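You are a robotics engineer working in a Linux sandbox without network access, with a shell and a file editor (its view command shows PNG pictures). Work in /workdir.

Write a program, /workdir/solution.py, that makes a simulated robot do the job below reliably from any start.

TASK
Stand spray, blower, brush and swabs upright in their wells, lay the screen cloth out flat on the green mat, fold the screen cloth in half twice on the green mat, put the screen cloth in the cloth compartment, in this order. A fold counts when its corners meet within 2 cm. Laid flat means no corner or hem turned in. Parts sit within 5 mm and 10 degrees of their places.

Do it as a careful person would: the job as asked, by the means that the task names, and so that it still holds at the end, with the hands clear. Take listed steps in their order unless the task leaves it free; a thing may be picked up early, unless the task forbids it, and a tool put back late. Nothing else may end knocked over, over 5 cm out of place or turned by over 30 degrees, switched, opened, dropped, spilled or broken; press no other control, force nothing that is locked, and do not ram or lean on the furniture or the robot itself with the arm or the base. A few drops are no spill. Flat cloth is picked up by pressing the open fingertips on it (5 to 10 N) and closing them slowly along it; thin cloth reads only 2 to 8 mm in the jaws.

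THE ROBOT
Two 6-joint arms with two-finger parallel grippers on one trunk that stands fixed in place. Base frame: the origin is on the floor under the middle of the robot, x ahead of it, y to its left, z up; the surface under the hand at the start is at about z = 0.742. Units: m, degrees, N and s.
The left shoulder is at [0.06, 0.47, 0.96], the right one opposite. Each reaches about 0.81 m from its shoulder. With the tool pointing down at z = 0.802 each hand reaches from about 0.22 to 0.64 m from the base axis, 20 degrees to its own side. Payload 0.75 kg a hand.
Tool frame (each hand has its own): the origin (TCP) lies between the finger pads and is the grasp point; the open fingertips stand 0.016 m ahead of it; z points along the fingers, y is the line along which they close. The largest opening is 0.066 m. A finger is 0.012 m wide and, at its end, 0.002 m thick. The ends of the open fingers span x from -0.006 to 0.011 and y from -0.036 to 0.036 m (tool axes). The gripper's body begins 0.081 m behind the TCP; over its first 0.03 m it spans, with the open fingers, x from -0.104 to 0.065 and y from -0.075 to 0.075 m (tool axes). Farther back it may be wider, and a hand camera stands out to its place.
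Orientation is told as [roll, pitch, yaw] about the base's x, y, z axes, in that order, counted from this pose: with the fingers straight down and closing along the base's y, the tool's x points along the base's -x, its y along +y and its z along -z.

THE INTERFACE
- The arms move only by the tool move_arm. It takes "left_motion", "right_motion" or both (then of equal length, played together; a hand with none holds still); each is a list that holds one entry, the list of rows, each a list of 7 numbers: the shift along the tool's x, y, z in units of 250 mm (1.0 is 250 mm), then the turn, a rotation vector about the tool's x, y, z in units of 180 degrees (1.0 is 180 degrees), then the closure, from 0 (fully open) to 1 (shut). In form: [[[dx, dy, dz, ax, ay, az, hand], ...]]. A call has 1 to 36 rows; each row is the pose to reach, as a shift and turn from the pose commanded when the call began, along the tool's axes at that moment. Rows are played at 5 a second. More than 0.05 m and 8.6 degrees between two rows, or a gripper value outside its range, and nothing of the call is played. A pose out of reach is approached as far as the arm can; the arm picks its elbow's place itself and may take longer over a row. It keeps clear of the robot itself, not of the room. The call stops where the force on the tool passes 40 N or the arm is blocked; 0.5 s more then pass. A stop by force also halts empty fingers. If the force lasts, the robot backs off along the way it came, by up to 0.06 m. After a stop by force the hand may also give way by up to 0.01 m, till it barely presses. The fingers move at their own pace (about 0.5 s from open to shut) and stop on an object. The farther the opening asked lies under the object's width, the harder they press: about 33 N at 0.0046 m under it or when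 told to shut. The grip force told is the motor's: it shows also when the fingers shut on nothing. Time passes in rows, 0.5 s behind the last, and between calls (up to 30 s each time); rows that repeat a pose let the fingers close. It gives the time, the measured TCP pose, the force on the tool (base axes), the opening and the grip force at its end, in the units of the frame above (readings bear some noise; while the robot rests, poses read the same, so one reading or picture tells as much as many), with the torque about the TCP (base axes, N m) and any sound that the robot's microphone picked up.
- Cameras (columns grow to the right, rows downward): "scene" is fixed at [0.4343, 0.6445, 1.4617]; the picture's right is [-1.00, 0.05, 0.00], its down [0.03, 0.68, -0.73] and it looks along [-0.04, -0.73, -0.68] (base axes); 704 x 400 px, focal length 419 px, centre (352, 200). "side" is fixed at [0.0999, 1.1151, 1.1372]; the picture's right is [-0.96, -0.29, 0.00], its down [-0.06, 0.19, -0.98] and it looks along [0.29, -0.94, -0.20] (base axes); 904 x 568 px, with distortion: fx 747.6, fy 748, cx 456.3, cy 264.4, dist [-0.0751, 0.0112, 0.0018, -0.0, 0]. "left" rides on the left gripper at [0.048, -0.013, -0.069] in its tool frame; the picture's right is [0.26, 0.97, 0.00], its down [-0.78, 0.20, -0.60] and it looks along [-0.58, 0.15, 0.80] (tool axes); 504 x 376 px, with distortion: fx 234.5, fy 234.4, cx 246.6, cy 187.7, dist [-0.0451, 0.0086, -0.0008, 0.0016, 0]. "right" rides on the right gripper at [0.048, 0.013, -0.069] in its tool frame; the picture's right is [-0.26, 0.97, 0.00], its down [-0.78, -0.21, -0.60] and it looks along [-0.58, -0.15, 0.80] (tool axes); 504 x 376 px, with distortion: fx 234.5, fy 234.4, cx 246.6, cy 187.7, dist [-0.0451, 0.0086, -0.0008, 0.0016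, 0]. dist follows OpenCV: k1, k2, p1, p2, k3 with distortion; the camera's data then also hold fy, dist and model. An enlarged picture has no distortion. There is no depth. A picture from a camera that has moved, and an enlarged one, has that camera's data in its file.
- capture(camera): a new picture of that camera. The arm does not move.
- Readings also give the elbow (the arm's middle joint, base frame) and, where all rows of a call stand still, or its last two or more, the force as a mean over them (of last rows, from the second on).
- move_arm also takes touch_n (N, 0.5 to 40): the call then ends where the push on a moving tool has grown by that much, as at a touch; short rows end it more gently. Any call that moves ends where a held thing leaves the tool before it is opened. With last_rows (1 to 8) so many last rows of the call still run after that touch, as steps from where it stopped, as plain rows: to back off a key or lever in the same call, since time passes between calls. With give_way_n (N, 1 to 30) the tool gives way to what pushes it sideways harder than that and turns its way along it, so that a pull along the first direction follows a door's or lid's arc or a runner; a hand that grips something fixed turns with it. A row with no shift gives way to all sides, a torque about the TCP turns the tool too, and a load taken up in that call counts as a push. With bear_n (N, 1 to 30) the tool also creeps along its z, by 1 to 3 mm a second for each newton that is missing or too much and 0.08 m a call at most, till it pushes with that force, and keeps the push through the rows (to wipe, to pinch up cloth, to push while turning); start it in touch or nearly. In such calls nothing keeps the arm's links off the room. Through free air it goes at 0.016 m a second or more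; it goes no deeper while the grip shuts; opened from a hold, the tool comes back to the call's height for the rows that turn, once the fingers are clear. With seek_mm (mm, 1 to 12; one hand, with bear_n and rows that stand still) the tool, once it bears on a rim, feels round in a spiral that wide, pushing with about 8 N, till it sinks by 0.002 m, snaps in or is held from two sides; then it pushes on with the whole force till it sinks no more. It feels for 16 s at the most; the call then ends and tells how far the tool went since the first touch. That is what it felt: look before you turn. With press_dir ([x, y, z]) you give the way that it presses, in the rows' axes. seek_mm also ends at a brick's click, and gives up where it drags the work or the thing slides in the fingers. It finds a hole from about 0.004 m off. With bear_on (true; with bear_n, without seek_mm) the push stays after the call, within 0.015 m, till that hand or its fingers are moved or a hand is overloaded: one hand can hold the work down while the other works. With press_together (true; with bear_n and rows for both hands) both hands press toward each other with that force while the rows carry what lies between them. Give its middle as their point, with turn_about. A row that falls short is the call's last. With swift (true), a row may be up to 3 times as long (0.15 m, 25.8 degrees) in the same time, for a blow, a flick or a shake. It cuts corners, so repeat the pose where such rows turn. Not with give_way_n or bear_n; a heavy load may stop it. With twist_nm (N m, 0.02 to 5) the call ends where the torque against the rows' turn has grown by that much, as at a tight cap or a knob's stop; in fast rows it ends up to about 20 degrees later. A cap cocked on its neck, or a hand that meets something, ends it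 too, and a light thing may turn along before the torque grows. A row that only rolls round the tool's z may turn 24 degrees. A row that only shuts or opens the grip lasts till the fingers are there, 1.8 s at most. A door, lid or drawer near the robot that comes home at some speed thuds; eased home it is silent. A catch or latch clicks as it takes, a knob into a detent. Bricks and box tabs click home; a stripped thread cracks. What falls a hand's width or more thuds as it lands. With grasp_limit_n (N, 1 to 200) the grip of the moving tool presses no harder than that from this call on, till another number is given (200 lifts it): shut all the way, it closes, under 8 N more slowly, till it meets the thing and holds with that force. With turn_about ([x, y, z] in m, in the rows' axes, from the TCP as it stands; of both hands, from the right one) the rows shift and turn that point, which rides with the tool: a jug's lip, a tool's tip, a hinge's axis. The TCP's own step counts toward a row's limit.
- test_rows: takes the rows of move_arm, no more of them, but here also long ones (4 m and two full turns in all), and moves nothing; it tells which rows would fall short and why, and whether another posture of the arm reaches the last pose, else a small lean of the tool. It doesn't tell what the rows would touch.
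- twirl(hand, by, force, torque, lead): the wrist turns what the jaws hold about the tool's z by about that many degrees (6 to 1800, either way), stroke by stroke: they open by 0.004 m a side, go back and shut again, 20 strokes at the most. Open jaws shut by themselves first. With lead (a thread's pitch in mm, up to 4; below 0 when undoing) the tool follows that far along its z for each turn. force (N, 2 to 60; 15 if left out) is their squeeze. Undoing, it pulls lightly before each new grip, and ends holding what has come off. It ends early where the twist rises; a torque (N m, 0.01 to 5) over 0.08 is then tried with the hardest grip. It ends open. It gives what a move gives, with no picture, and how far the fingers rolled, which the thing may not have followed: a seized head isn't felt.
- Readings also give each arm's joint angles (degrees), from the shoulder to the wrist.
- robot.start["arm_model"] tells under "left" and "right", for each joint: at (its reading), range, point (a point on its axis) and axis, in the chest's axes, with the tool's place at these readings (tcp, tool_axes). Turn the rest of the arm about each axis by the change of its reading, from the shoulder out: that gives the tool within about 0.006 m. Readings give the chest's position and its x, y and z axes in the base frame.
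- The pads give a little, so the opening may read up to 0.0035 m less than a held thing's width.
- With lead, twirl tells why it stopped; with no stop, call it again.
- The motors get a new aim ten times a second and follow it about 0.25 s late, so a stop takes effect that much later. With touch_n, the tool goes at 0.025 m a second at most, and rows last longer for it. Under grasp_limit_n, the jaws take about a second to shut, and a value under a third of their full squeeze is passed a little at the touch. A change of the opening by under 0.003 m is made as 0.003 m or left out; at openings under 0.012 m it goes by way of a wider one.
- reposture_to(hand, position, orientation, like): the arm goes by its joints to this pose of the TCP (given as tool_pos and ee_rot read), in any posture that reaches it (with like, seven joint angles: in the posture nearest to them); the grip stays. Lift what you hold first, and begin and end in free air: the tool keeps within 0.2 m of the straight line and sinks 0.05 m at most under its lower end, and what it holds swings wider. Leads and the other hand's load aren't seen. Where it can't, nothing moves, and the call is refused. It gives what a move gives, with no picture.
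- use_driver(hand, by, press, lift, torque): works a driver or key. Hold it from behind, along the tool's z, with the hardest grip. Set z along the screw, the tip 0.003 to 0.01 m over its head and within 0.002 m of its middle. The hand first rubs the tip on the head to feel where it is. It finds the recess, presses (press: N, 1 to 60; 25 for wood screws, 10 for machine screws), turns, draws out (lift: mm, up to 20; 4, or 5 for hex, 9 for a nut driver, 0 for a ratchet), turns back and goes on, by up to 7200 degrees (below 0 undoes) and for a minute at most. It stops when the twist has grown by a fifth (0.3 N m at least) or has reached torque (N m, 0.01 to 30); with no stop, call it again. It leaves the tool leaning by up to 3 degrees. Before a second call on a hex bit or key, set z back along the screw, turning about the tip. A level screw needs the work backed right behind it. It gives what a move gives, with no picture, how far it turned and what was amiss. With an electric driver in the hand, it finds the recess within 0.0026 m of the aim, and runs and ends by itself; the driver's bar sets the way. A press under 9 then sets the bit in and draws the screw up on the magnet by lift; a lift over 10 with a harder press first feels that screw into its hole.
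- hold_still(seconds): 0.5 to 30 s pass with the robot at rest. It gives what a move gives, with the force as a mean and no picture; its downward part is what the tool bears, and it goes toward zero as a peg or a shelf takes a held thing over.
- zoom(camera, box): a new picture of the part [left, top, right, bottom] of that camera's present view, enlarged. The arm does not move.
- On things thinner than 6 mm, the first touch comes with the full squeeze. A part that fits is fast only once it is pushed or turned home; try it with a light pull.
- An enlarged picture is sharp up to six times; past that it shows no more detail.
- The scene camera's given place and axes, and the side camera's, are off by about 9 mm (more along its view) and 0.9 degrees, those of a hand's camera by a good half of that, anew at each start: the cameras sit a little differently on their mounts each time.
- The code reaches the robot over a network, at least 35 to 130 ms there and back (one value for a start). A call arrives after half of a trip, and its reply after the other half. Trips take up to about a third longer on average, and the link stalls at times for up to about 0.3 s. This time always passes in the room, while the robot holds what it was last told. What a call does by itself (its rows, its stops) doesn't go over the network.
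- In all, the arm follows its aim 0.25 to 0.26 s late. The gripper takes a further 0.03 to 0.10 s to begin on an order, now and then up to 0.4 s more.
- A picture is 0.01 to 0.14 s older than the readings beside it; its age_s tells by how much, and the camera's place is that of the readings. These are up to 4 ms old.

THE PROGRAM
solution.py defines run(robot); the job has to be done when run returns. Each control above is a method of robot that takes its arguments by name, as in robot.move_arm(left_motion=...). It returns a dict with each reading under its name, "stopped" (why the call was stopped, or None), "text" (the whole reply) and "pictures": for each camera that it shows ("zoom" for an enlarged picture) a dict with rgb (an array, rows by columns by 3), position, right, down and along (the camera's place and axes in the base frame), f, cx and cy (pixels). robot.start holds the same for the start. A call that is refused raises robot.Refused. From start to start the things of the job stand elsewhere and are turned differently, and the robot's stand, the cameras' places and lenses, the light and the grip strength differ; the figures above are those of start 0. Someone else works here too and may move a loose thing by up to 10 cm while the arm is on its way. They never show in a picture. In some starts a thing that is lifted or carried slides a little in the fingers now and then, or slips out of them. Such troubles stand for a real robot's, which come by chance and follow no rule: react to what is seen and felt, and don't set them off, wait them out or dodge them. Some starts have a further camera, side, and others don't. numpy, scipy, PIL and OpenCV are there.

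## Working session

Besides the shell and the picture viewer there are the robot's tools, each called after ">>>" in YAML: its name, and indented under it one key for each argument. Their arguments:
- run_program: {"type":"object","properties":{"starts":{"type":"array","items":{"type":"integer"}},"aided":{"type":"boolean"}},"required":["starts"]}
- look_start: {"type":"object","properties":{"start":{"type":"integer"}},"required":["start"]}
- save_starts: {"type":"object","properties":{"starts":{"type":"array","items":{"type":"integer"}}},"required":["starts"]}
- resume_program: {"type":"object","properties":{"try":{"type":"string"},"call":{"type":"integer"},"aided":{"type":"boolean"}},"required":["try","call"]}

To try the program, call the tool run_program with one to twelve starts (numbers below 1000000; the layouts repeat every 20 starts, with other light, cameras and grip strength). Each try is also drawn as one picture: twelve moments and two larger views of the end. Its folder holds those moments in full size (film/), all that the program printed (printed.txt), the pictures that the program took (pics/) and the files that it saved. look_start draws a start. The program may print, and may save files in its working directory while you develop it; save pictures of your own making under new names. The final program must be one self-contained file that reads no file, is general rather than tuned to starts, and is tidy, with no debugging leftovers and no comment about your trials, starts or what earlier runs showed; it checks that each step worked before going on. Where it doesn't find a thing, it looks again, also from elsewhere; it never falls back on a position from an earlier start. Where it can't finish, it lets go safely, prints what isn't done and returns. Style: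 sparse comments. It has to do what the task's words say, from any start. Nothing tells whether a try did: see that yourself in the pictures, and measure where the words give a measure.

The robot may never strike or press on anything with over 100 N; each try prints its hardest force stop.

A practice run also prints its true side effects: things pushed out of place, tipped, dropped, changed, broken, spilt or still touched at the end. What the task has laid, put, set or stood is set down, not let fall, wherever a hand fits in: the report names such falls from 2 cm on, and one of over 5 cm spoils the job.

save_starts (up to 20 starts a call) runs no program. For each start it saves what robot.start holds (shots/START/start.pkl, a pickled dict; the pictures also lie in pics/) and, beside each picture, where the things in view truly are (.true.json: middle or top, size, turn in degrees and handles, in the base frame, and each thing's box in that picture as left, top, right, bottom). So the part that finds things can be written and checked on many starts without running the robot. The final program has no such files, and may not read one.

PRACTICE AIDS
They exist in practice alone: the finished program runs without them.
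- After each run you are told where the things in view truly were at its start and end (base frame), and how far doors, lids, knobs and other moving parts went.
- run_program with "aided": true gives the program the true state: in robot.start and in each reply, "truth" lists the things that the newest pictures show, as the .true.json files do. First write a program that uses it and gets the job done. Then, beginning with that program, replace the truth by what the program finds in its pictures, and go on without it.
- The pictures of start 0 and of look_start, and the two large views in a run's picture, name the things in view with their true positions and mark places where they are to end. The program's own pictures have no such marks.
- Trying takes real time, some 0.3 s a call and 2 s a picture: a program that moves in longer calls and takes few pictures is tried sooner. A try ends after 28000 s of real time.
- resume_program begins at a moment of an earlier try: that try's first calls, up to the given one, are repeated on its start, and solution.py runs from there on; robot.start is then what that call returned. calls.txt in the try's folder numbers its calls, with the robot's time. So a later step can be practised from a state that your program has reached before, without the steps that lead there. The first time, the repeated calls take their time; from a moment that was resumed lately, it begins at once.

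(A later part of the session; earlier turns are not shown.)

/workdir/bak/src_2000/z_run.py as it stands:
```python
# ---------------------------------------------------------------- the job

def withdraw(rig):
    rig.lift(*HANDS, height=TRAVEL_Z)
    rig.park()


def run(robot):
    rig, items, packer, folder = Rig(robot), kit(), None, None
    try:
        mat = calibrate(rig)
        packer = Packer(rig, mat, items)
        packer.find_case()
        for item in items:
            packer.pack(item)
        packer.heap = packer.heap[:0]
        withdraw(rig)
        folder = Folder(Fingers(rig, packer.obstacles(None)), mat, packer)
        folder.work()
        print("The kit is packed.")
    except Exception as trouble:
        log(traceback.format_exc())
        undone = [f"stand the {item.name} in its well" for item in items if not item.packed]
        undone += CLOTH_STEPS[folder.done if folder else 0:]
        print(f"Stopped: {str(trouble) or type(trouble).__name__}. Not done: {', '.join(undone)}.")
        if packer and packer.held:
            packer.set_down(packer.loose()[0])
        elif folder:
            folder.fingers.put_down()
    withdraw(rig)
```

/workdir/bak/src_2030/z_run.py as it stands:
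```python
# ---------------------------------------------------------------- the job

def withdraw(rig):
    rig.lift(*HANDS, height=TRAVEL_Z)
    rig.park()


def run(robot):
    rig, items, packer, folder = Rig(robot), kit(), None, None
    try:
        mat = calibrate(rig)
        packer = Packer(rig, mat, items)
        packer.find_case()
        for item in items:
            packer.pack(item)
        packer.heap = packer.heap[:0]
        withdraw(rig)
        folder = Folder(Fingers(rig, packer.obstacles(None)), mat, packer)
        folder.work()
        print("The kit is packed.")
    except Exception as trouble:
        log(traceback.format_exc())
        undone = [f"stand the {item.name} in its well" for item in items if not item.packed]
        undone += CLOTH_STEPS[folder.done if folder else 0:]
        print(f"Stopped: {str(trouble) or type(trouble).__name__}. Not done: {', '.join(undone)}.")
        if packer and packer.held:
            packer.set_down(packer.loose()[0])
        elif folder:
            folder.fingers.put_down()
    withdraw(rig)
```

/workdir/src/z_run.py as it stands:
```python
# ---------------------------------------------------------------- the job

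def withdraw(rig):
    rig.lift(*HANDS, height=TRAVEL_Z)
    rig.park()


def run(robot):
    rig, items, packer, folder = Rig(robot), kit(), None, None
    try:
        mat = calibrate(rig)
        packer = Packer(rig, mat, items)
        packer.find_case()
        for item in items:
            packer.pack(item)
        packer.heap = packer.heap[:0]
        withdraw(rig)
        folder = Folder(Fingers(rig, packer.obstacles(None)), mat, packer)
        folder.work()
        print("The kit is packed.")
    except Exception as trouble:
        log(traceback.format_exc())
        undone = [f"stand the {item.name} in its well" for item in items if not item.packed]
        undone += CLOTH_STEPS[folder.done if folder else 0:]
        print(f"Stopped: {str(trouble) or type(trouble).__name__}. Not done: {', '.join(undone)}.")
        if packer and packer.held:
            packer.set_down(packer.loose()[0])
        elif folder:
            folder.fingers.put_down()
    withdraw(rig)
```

View /workdir/tmp/g1.png

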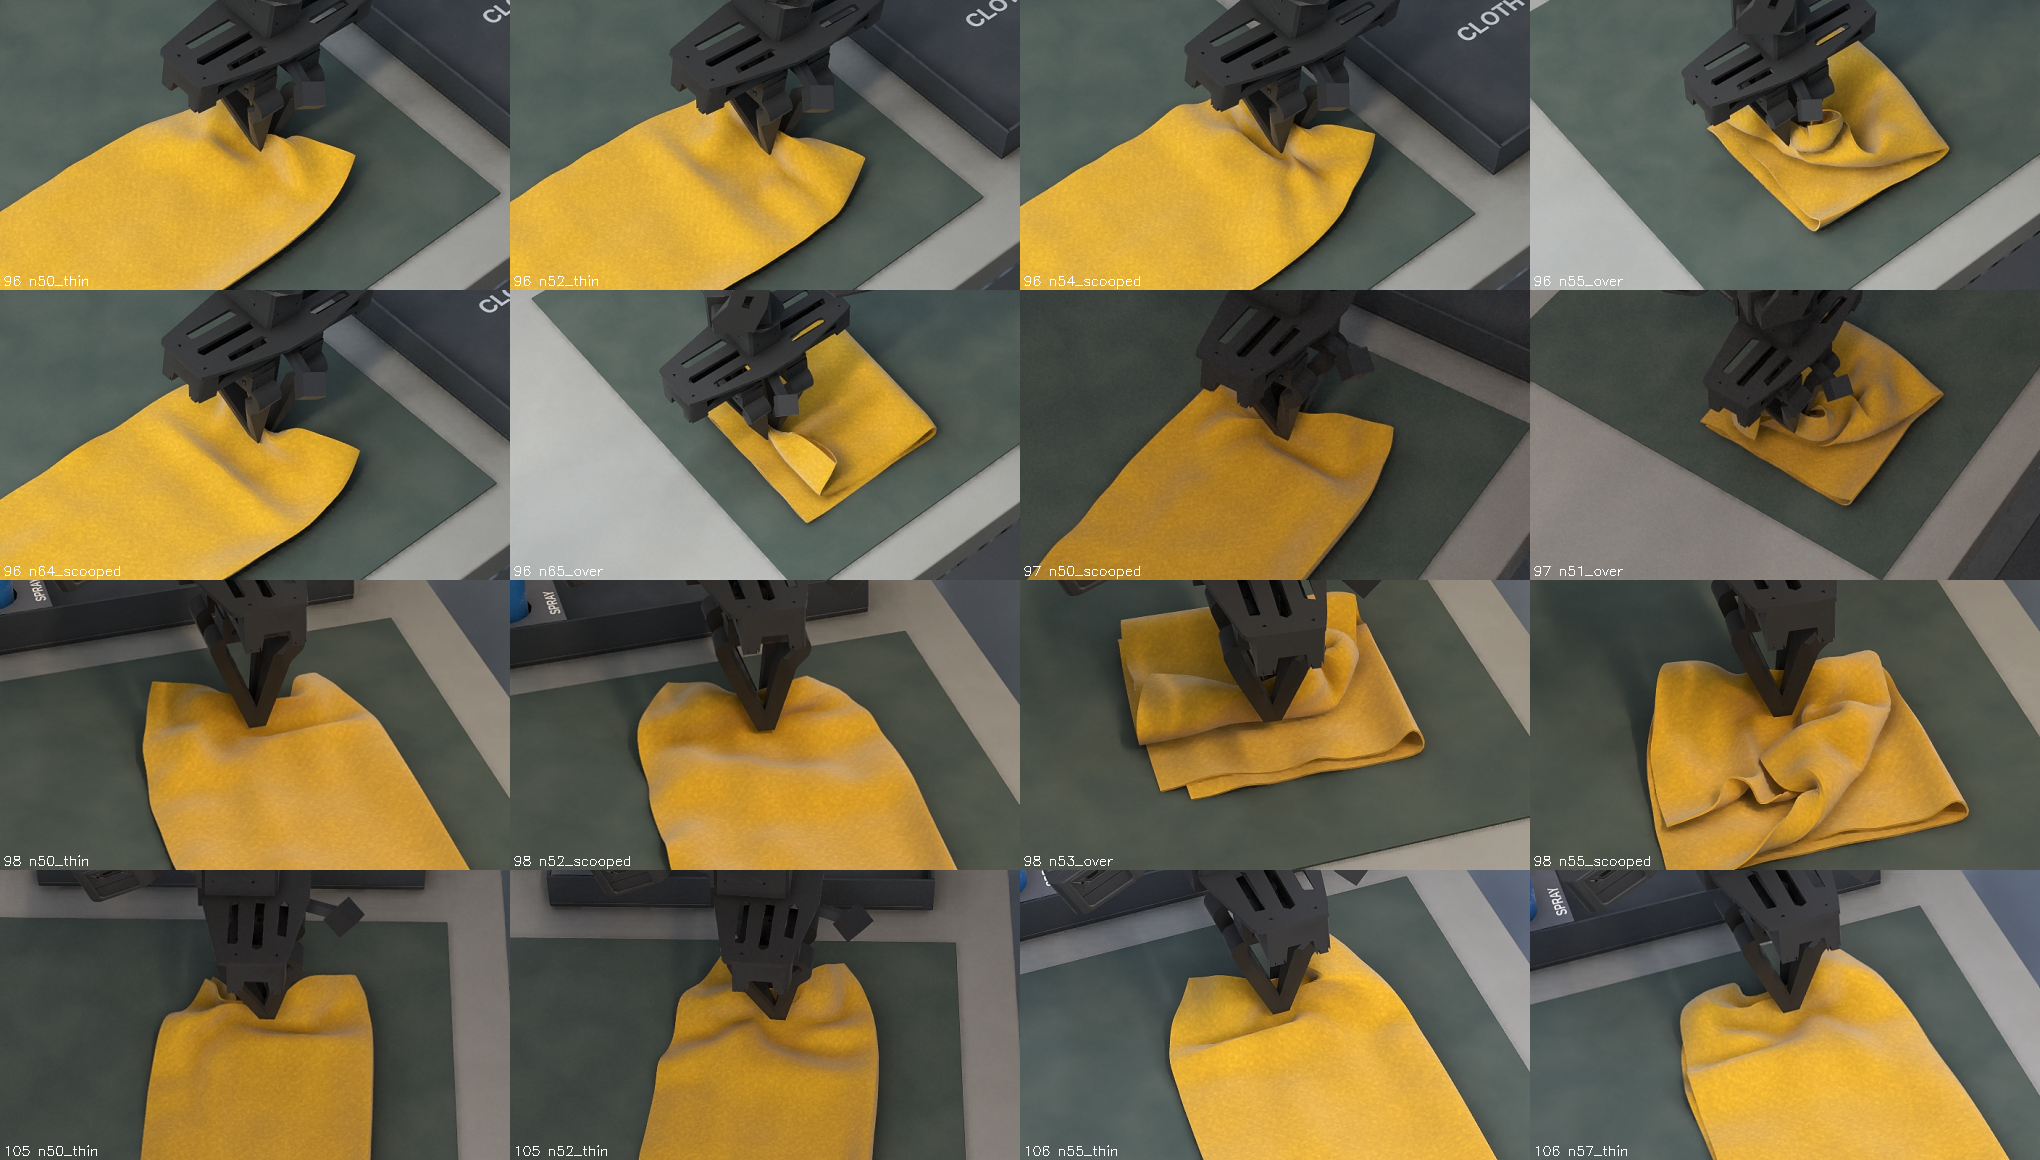

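```bash
cd /workdir; wc -l src/*.py; cat dev/vary.py; cat dev/build.py
```

```text
   202 src/a_geometry.py
   410 src/b_arms.py
   189 src/c_calibration.py
   295 src/d_items.py
   162 src/e_sheet.py
   396 src/f_wells.py
   149 src/g_fingers.py
   268 src/h_spread.py
   112 src/i_folds.py
    30 src/z_run.py
  2213 total
ROUNDS=12
END_SCOOP=FOLD_SCOOP=((.041,.045,.049)[which_start()%3],3)
"""build.py: final; build.py dev: the same with logging; build.py lib; build.py dev/xN.py"""
import sys,glob,re,ast
parts=sorted(glob.glob('/workdir/src/[a-y]_*.py'))
mode=sys.argv[1] if len(sys.argv)>1 else 'final'
lib='\n\n'.join(open(p).read() for p in parts)
open('/workdir/dev/lib.py','w').write(lib+'\nlog=print\ndef note(*a,**k): pass\n')
run=open('/workdir/src/z_run.py').read()
pre=open('/workdir/dev/devtools.py').read()+'\n\n'+open('/workdir/dev/xlib.py').read()+'\n\n'
if mode=='final':
    out='\n'.join(l for l in (lib+'\n\n'+run).split('\n') if not re.match(r'\s*(log\(|note\(|\w+\.views = )',l)); ast.parse(out)
elif mode=='dev':
    run=run.replace('Rig(robot)','Rig(Spy(robot))').replace('        packer = Packer(','        checkpoint("cal", rig, mat=mat)\n        packer = Packer(')
    run=run.replace('        folder = Folder(','        checkpoint("items", rig, mat=mat, case=packer.case)\n        folder = Folder(')
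    out=lib+'\n\n'+pre+open('/workdir/dev/vary.py').read()+'\n\n'+run
elif mode!='lib': out=lib+'\n\n'+pre+run.split('def run(')[0]+open(mode).read()
if mode!='lib': open('/workdir/solution.py','w').write(out)
```

```bash
cd /workdir; cat src/g_fingers.py src/i_folds.py
```

```text
# ---------------------------------------------------------------- taking and putting down cloth

PINCH = 0.043
PINCH_FORCE = 7
EMPTY = 0.0006
SIGN = {"left": 1, "right": -1}

Grip = namedtuple("Grip", "cost pose way")


def other_than(side):
    return HANDS[side == "left"]


def tipped(point, axes):
    """The pose with the fingertips at this point."""
    return point - TIP * axes[:, 2], axes


def pitched(pose, way, degrees):
    """The pose turned about its fingertips, so that they point more to this way."""
    return tipped(tip_of(pose), rotation(np.radians(-degrees) * at(left_of(way), 0)) @ pose[1])


class Fingers:
    """The two hands as they take, carry and put down cloth."""

    def __init__(self, rig, obstacles):
        self.rig, self.arms, self.obstacles = rig, rig.arms, obstacles
        self.misses = 0

    def holding(self):
        return [side for side in HANDS if self.arms[side].closure > 0.9]

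    def tip(self, side):
        return tip_of(self.arms[side].pose)

    def pose(self, side, point, yaw):
        pose = self.arms[side].reach(point, yaw, ahead=TIP)
        if pose is None:
            raise Lost
        return pose

    def grips(self, side, spots, keys=(), swings=(0, 20, -20)):
        """Grips at these spots from which the keys, as (point, turn), can be reached; the best first."""
        arm, grips = self.arms[side], []
        for (cost, middle, way), swing, turn in itertools.product(spots, swings, (90, -90)):
            closing = bearing(way) + swing
            pose = arm.level(at(middle, CLOTH_Z), closing + turn)
            if pose is None or middle[0] < 0.262 or room([pose, raised(pose, 0.05)], PINCH, self.obstacles) < 0.006:
                continue
            route = [pose, arm.reach(pose[0] + 0.12 * UP, closing + turn)]
            route += [arm.reach(key, closing + turn + more, ahead=TIP) for key, more in keys]
            if all(route):
                rolls = np.array([wrap(arm.yaw(step) - arm.outward(step[0])) for step in route])
                if abs(np.diff(rolls)).max() < 170:
                    grips.append(Grip(cost + abs(swing) / 10 + lean_of(pose) / 20 + abs(rolls).max() / 120, pose, towards(closing)))
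        return sorted(grips, key=lambda grip: grip.cost)

    def approach(self, sheet, poses, opening, height, reach=0.01):
        """Checks from close by where the cloth is, and brings the open fingers down to this height over the poses."""
        rig, over = self.rig, {side: self.arms[side].above(pose, 0.12) for side, pose in poses.items()}
        closures = dict.fromkeys(poses, 1 - opening / JAW)
        if rig.move(speed=0.22, closures=closures, **over):
            rig.park(*poses)
            if rig.move(speed=0.22, closures=closures, **over):
                raise Lost
        if sheet:
            poses = {side: (pose[0] + at(sheet.shift_in(rig.look(side), tip_of(pose)[:2], reach), 0), pose[1])
                     for side, pose in poses.items()}
        stopped = rig.move(speed=0.14, **{side: raised(pose, height + 0.02) for side, pose in poses.items()})
        rig.settle(*poses, within=0.0015)
        if stopped or any(norm(self.arms[side].pose[0] - self.arms[side].goal[0]) > 0.008 for side in poses):
            raise Lost
        rig.move(speed=0.06, relax=False, **{side: raised(pose, height) for side, pose in poses.items()})

    def pinch(self, sheet, grips, opening=PINCH, height=0.002, tries=3):
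        """Presses the open fingertips on the cloth and closes them. A hand that misses tries again farther in."""
        self.misses += 1
        for attempt in range(tries):
            self.approach(sheet, {side: (grip.pose[0] + at(grip.way, 0) * 0.004 * attempt, grip.pose[1])
                                  for side, grip in grips.items()}, opening, height, 0.03 if attempt else 0.01)
            for side in grips:
                self.rig.press(side, PINCH_FORCE, bear_on=True)
            for side in grips:
                for rows in (6, 2, 2):
                    if not self.rig.press(side, PINCH_FORCE, 0.0, rows=rows):
                        break
            goals = {side: self.arms[side].goal for side in grips}
            for lift in (0.004, 0.018):
                self.rig.move(speed=0.06, **{side: raised(goal, lift) for side, goal in goals.items()})
            log("pinched", [(side, self.arms[side].gap) for side in grips])
            grips = {side: grip for side, grip in grips.items() if self.arms[side].gap < EMPTY}
            if not grips:
                self.misses = 0
                return
        raise Lost

    def scoop(self, sheet, edge, way, opening, tilt):
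        """Takes all layers at an edge with the right hand: one finger stays on them while the other sweeps in."""
        arm = self.arms["right"]
        pose = arm.level(at(edge + way * (opening / 2 - 0.006), CLOTH_Z), bearing(way) - 90)
        if pose is None:
            raise Lost
        self.approach(sheet, {"right": pitched(pose, way, tilt)}, opening, 0.002)
        if self.rub({"right": way * opening / 2}, np.linspace(opening, 0, 9)[1:], PINCH_FORCE):
            self.rig.press("right", PINCH_FORCE, 0.0, rows=2)
        self.carry(0.06, right=[raised(arm.goal, 0.004), raised(arm.goal, 0.014)])
        log("scooped", arm.gap, (self.tip("right")[:2] - edge) @ way)

    def carry(self, speed, **routes):
        stopped = self.rig.move(speed=speed, **routes)
        if stopped or any(self.arms[side].gap < EMPTY for side in routes):
            raise Lost

    def rub(self, shifts, openings, force):
        """Presses each hand on the mat and slides it by its shift, through these openings. Gives the reason of a stop."""
        plans = {}
        for side, shift in shifts.items():
            arm = self.arms[side]
            self.rig.press(side, force, bear_on=True)
            plans[side] = [(arm.inverse(arm.aim[0] + at(shift, 0) * row / len(openings), arm.aim[1], arm.wanted), 1 - opening / JAW)
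                           for row, opening in enumerate(openings, 1)]
        aside = {"press_dir": (-UP @ arm.aim[1]).tolist()} if len(shifts) == 1 else {}
        stopped = self.rig.send(plans, bear_n=force, **aside)
        for side in shifts:
            arm = self.arms[side]
            arm.aim = (at(arm.aim[0], arm.forward(arm.joints)[0][2]), arm.aim[1])
            arm.goal, arm.wanted, arm.aim_known = arm.pose, arm.joints, False
        return stopped

    def release(self, *sides, opening=0.03):
        if sides:
            self.rig.jaws(dict.fromkeys(sides, opening), rows=3)
            self.rig.lift(*sides)

    def put_down(self):
        """Lays down whatever still hangs from a hand, and lifts both hands clear."""
        self.release(*[side for side in self.holding() if self.arms[side].gap < EMPTY])
        sides = self.holding()
        high = [side for side in sides if self.tip(side)[2] > MAT_Z + 0.04]
        if len(sides) == 1 and high:
            self.rig.park(other_than(sides[0]))
        routes = {side: self.arms[side].reach(np.array([0.45, SIGN[side] * 0.12 - 0.05, MAT_Z + 0.015]),
                                              self.arms[side].yaw(self.arms[side].goal), ahead=TIP) for side in high}
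        if routes and all(routes.values()):
            self.rig.move(**routes)
        self.release(*sides)
        self.rig.lift(*HANDS)
# ---------------------------------------------------------------- folding and stowing the cloth

HALF = CLOTH / 2
ROUNDS = 30
# How far the sides of a flat cloth may be off in length and in straightness.
FLAT = (0.012, 0.0105)
CLOTH_STEPS = ["lay the cloth out flat", "fold it once", "fold it a second time", "put it in its compartment"]
FOLD = [(0.0, 0.157), (0.07, 0.147), (0.02, 0.122), (-0.087, 0.04), (-0.127, 0.012)]
# The opening and the tilt with which the strip's end and the packet's fold are scooped up.
END_SCOOP = (0.036, 3)
FOLD_SCOOP = (0.036, 3)
TWO_LAYERS = 0.0036
# The fingertips' y from the case's middle, their height and their pitch as the packet is drawn over the wall.
OVER_THE_WALL = [(0.21, 0.035, 20), (0.15, 0.05, 20), (0.09, 0.052, 20), (0.03, 0.04, 20)]
SHORT = 0.001
LEAVE = [(0.004, 0.01), (0.034, 0.08)]


class Folder(Spreader):
    """Spreads the cloth, folds it from far to near and from right to left, and draws it into the case."""

    def __init__(self, fingers, mat, packer):
        super().__init__(fingers, mat)
        self.packer, self.done, self.slips, self.tolerance, self.fold = packer, 0, 0, np.array(FLAT), Lay(mat, FOLD)

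    def lies_as(self, sheet, depth, width, within):
        """Whether the cloth lies on the mat, about square to it, as a rectangle of this size."""
        log("misfit", depth, width, np.round(sheet.misfit(depth, width), 4), round(sheet.box.yaw, 1))
        return ((np.array(sheet.misfit(depth, width)) < within).all() and abs(sheet.box.yaw) < 15
                and (abs(self.mat.local(sheet.outline)) < self.mat.size / 2 + HALO).all())

    def fold_first(self, sheet):
        """Pinches the cloth up at the middles of its sides, so that it hangs doubled, and lays it down so."""
        options, turn = {}, self.fold.frame.yaw - sheet.box.yaw
        for side, (near, far) in zip(HANDS[::-1], sheet.corners().swapaxes(0, 1)):
            middle = (near + far) / 2 - SIGN[side] * 0.014 * sheet.box.axes[1]
            options[side] = self.fingers.grips(side, [(0, middle, unit(far - near))], (), (0,))
        grips = self.pair_up(options, turn, self.fold)
        if grips is None:
            return self.step(sheet)
        self.fingers.pinch(sheet, grips, 0.04, tries=1)
        self.done = 2
        self.hang_and_lay(turn, self.fold)

    def fold_second(self, strip):
        """Scoops up the right end and carries it over onto the left one, where it unrolls ahead of the fingers."""
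        fingers, arm, (start, end) = self.fingers, self.rig.arms["right"], strip.corners().mean(0)
        way = unit(end - start)
        self.rig.park("left")
        fingers.scoop(strip, start + HALO * way, way, END_SCOOP[0] + 0.005 * self.slips, END_SCOOP[1])
        tip, yaw = fingers.tip("right")[:2], bearing(way) - 90
        if arm.gap < TWO_LAYERS and self.slips < 2:
            self.slips += 1
            note("thin", self.rig, pts=around(at(tip, 0.76), 0.09))
            return fingers.carry(0.06, right=[fingers.pose("right", at(start, MAT_Z + 0.008), yaw)])
        self.done, self.slips = 3, 0
        self.around, self.trail = end - HALF / 2 * way, unit([1, 1])
        inset = (tip - start) @ way
        length = norm(end - start) - 2 * inset - SHORT
        note("scooped", self.rig, pts=around(at(tip, 0.76), 0.09))
        arc = [at(tip + way * length * (1 - np.cos(angle)) / 2, MAT_Z + 0.018 + 0.062 * np.sin(angle))
               for angle in np.radians([25, 50, 75, 100, 125, 150, 180])]
        fingers.carry(0.1, right=[fingers.pose("right", point, yaw) for point in arc])
        note("over", self.rig, pts=around(arc[-1], 0.1))
        self.rig.jaws({"right": 0.022}, rows=3)
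        self.rig.move(speed=0.08, right=[fingers.pose("right", arc[-1] + at(way * (inset + far), high), yaw) for far, high in LEAVE])

    def stow(self, packet):
        """Scoops the packet up by its fold and draws it low over the case's wall. Gives whether it lies inside."""
        fingers, packer = self.fingers, self.packer
        packer.find_case()
        fingers.obstacles = packer.obstacles(None)
        case, (start, end) = packer.case, packet.corners().mean(0)
        way = unit(end - start)
        fingers.scoop(packet, start + HALO * way, way, *FOLD_SCOOP)
        last = HALF / 2 - 0.007 - (end - fingers.tip("right")[:2]) @ way
        note("scooped", self.rig, pts=around(fingers.tip("right"), 0.1))
        self.around, self.trail = case.point(COMPARTMENT), None
        fingers.carry(0.08, right=[tipped(at(case.point([COMPARTMENT[0], y]), FLOOR_Z + height), facing(case.yaw + 90, pitch, -90))
                                   for y, height, pitch in OVER_THE_WALL + [(last, 0.03, 10), (last, 0.018, 10)]])
        note("inside", self.rig, pts=around(at(self.around, 0.76), 0.1))
        fingers.release("right", opening=0.035)
        view = packer.find_case()
        packet = sheet_in([view, self.rig.look("scene")], FLOOR_Z + 0.007)
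        packer.confirm(view)
        if packet is None:
            return False
        packet.views = [view, view]
        note("stowed", self.rig, packet)
        log("off", packer.case.local(packet.box.centre) - COMPARTMENT, packet.box.yaw - packer.case.yaw, packet.misfit(HALF, HALF))
        return (abs(packer.case.local(packet.outline) - COMPARTMENT).max() < COMPARTMENT_SIZE / 2
                and abs(packet.box.size - HALF).max() < 0.025)

    def work(self):
        for _ in range(ROUNDS):
            sheet = self.look()
            with contextlib.suppress(Lost):
                if self.done == 3 and self.lies_as(sheet, HALF, HALF, 0.03):
                    if self.stow(sheet):
                        return
                elif self.done == 2 and self.lies_as(sheet, HALF, CLOTH, 0.025):
                    self.fold_second(sheet)
                elif self.lies_as(sheet, CLOTH, CLOTH, self.tolerance):
                    self.done = 1
                    self.fold_first(sheet)
                else:
                    self.done = 0
                    if max(sheet.misfit(CLOTH, CLOTH)) < 0.03:
                        self.tolerance = np.minimum(self.tolerance + 0.002, 1.5 * np.array(FLAT))
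                    self.step(sheet)
            self.fingers.put_down()
        raise GiveUp("the cloth could not be folded")
```

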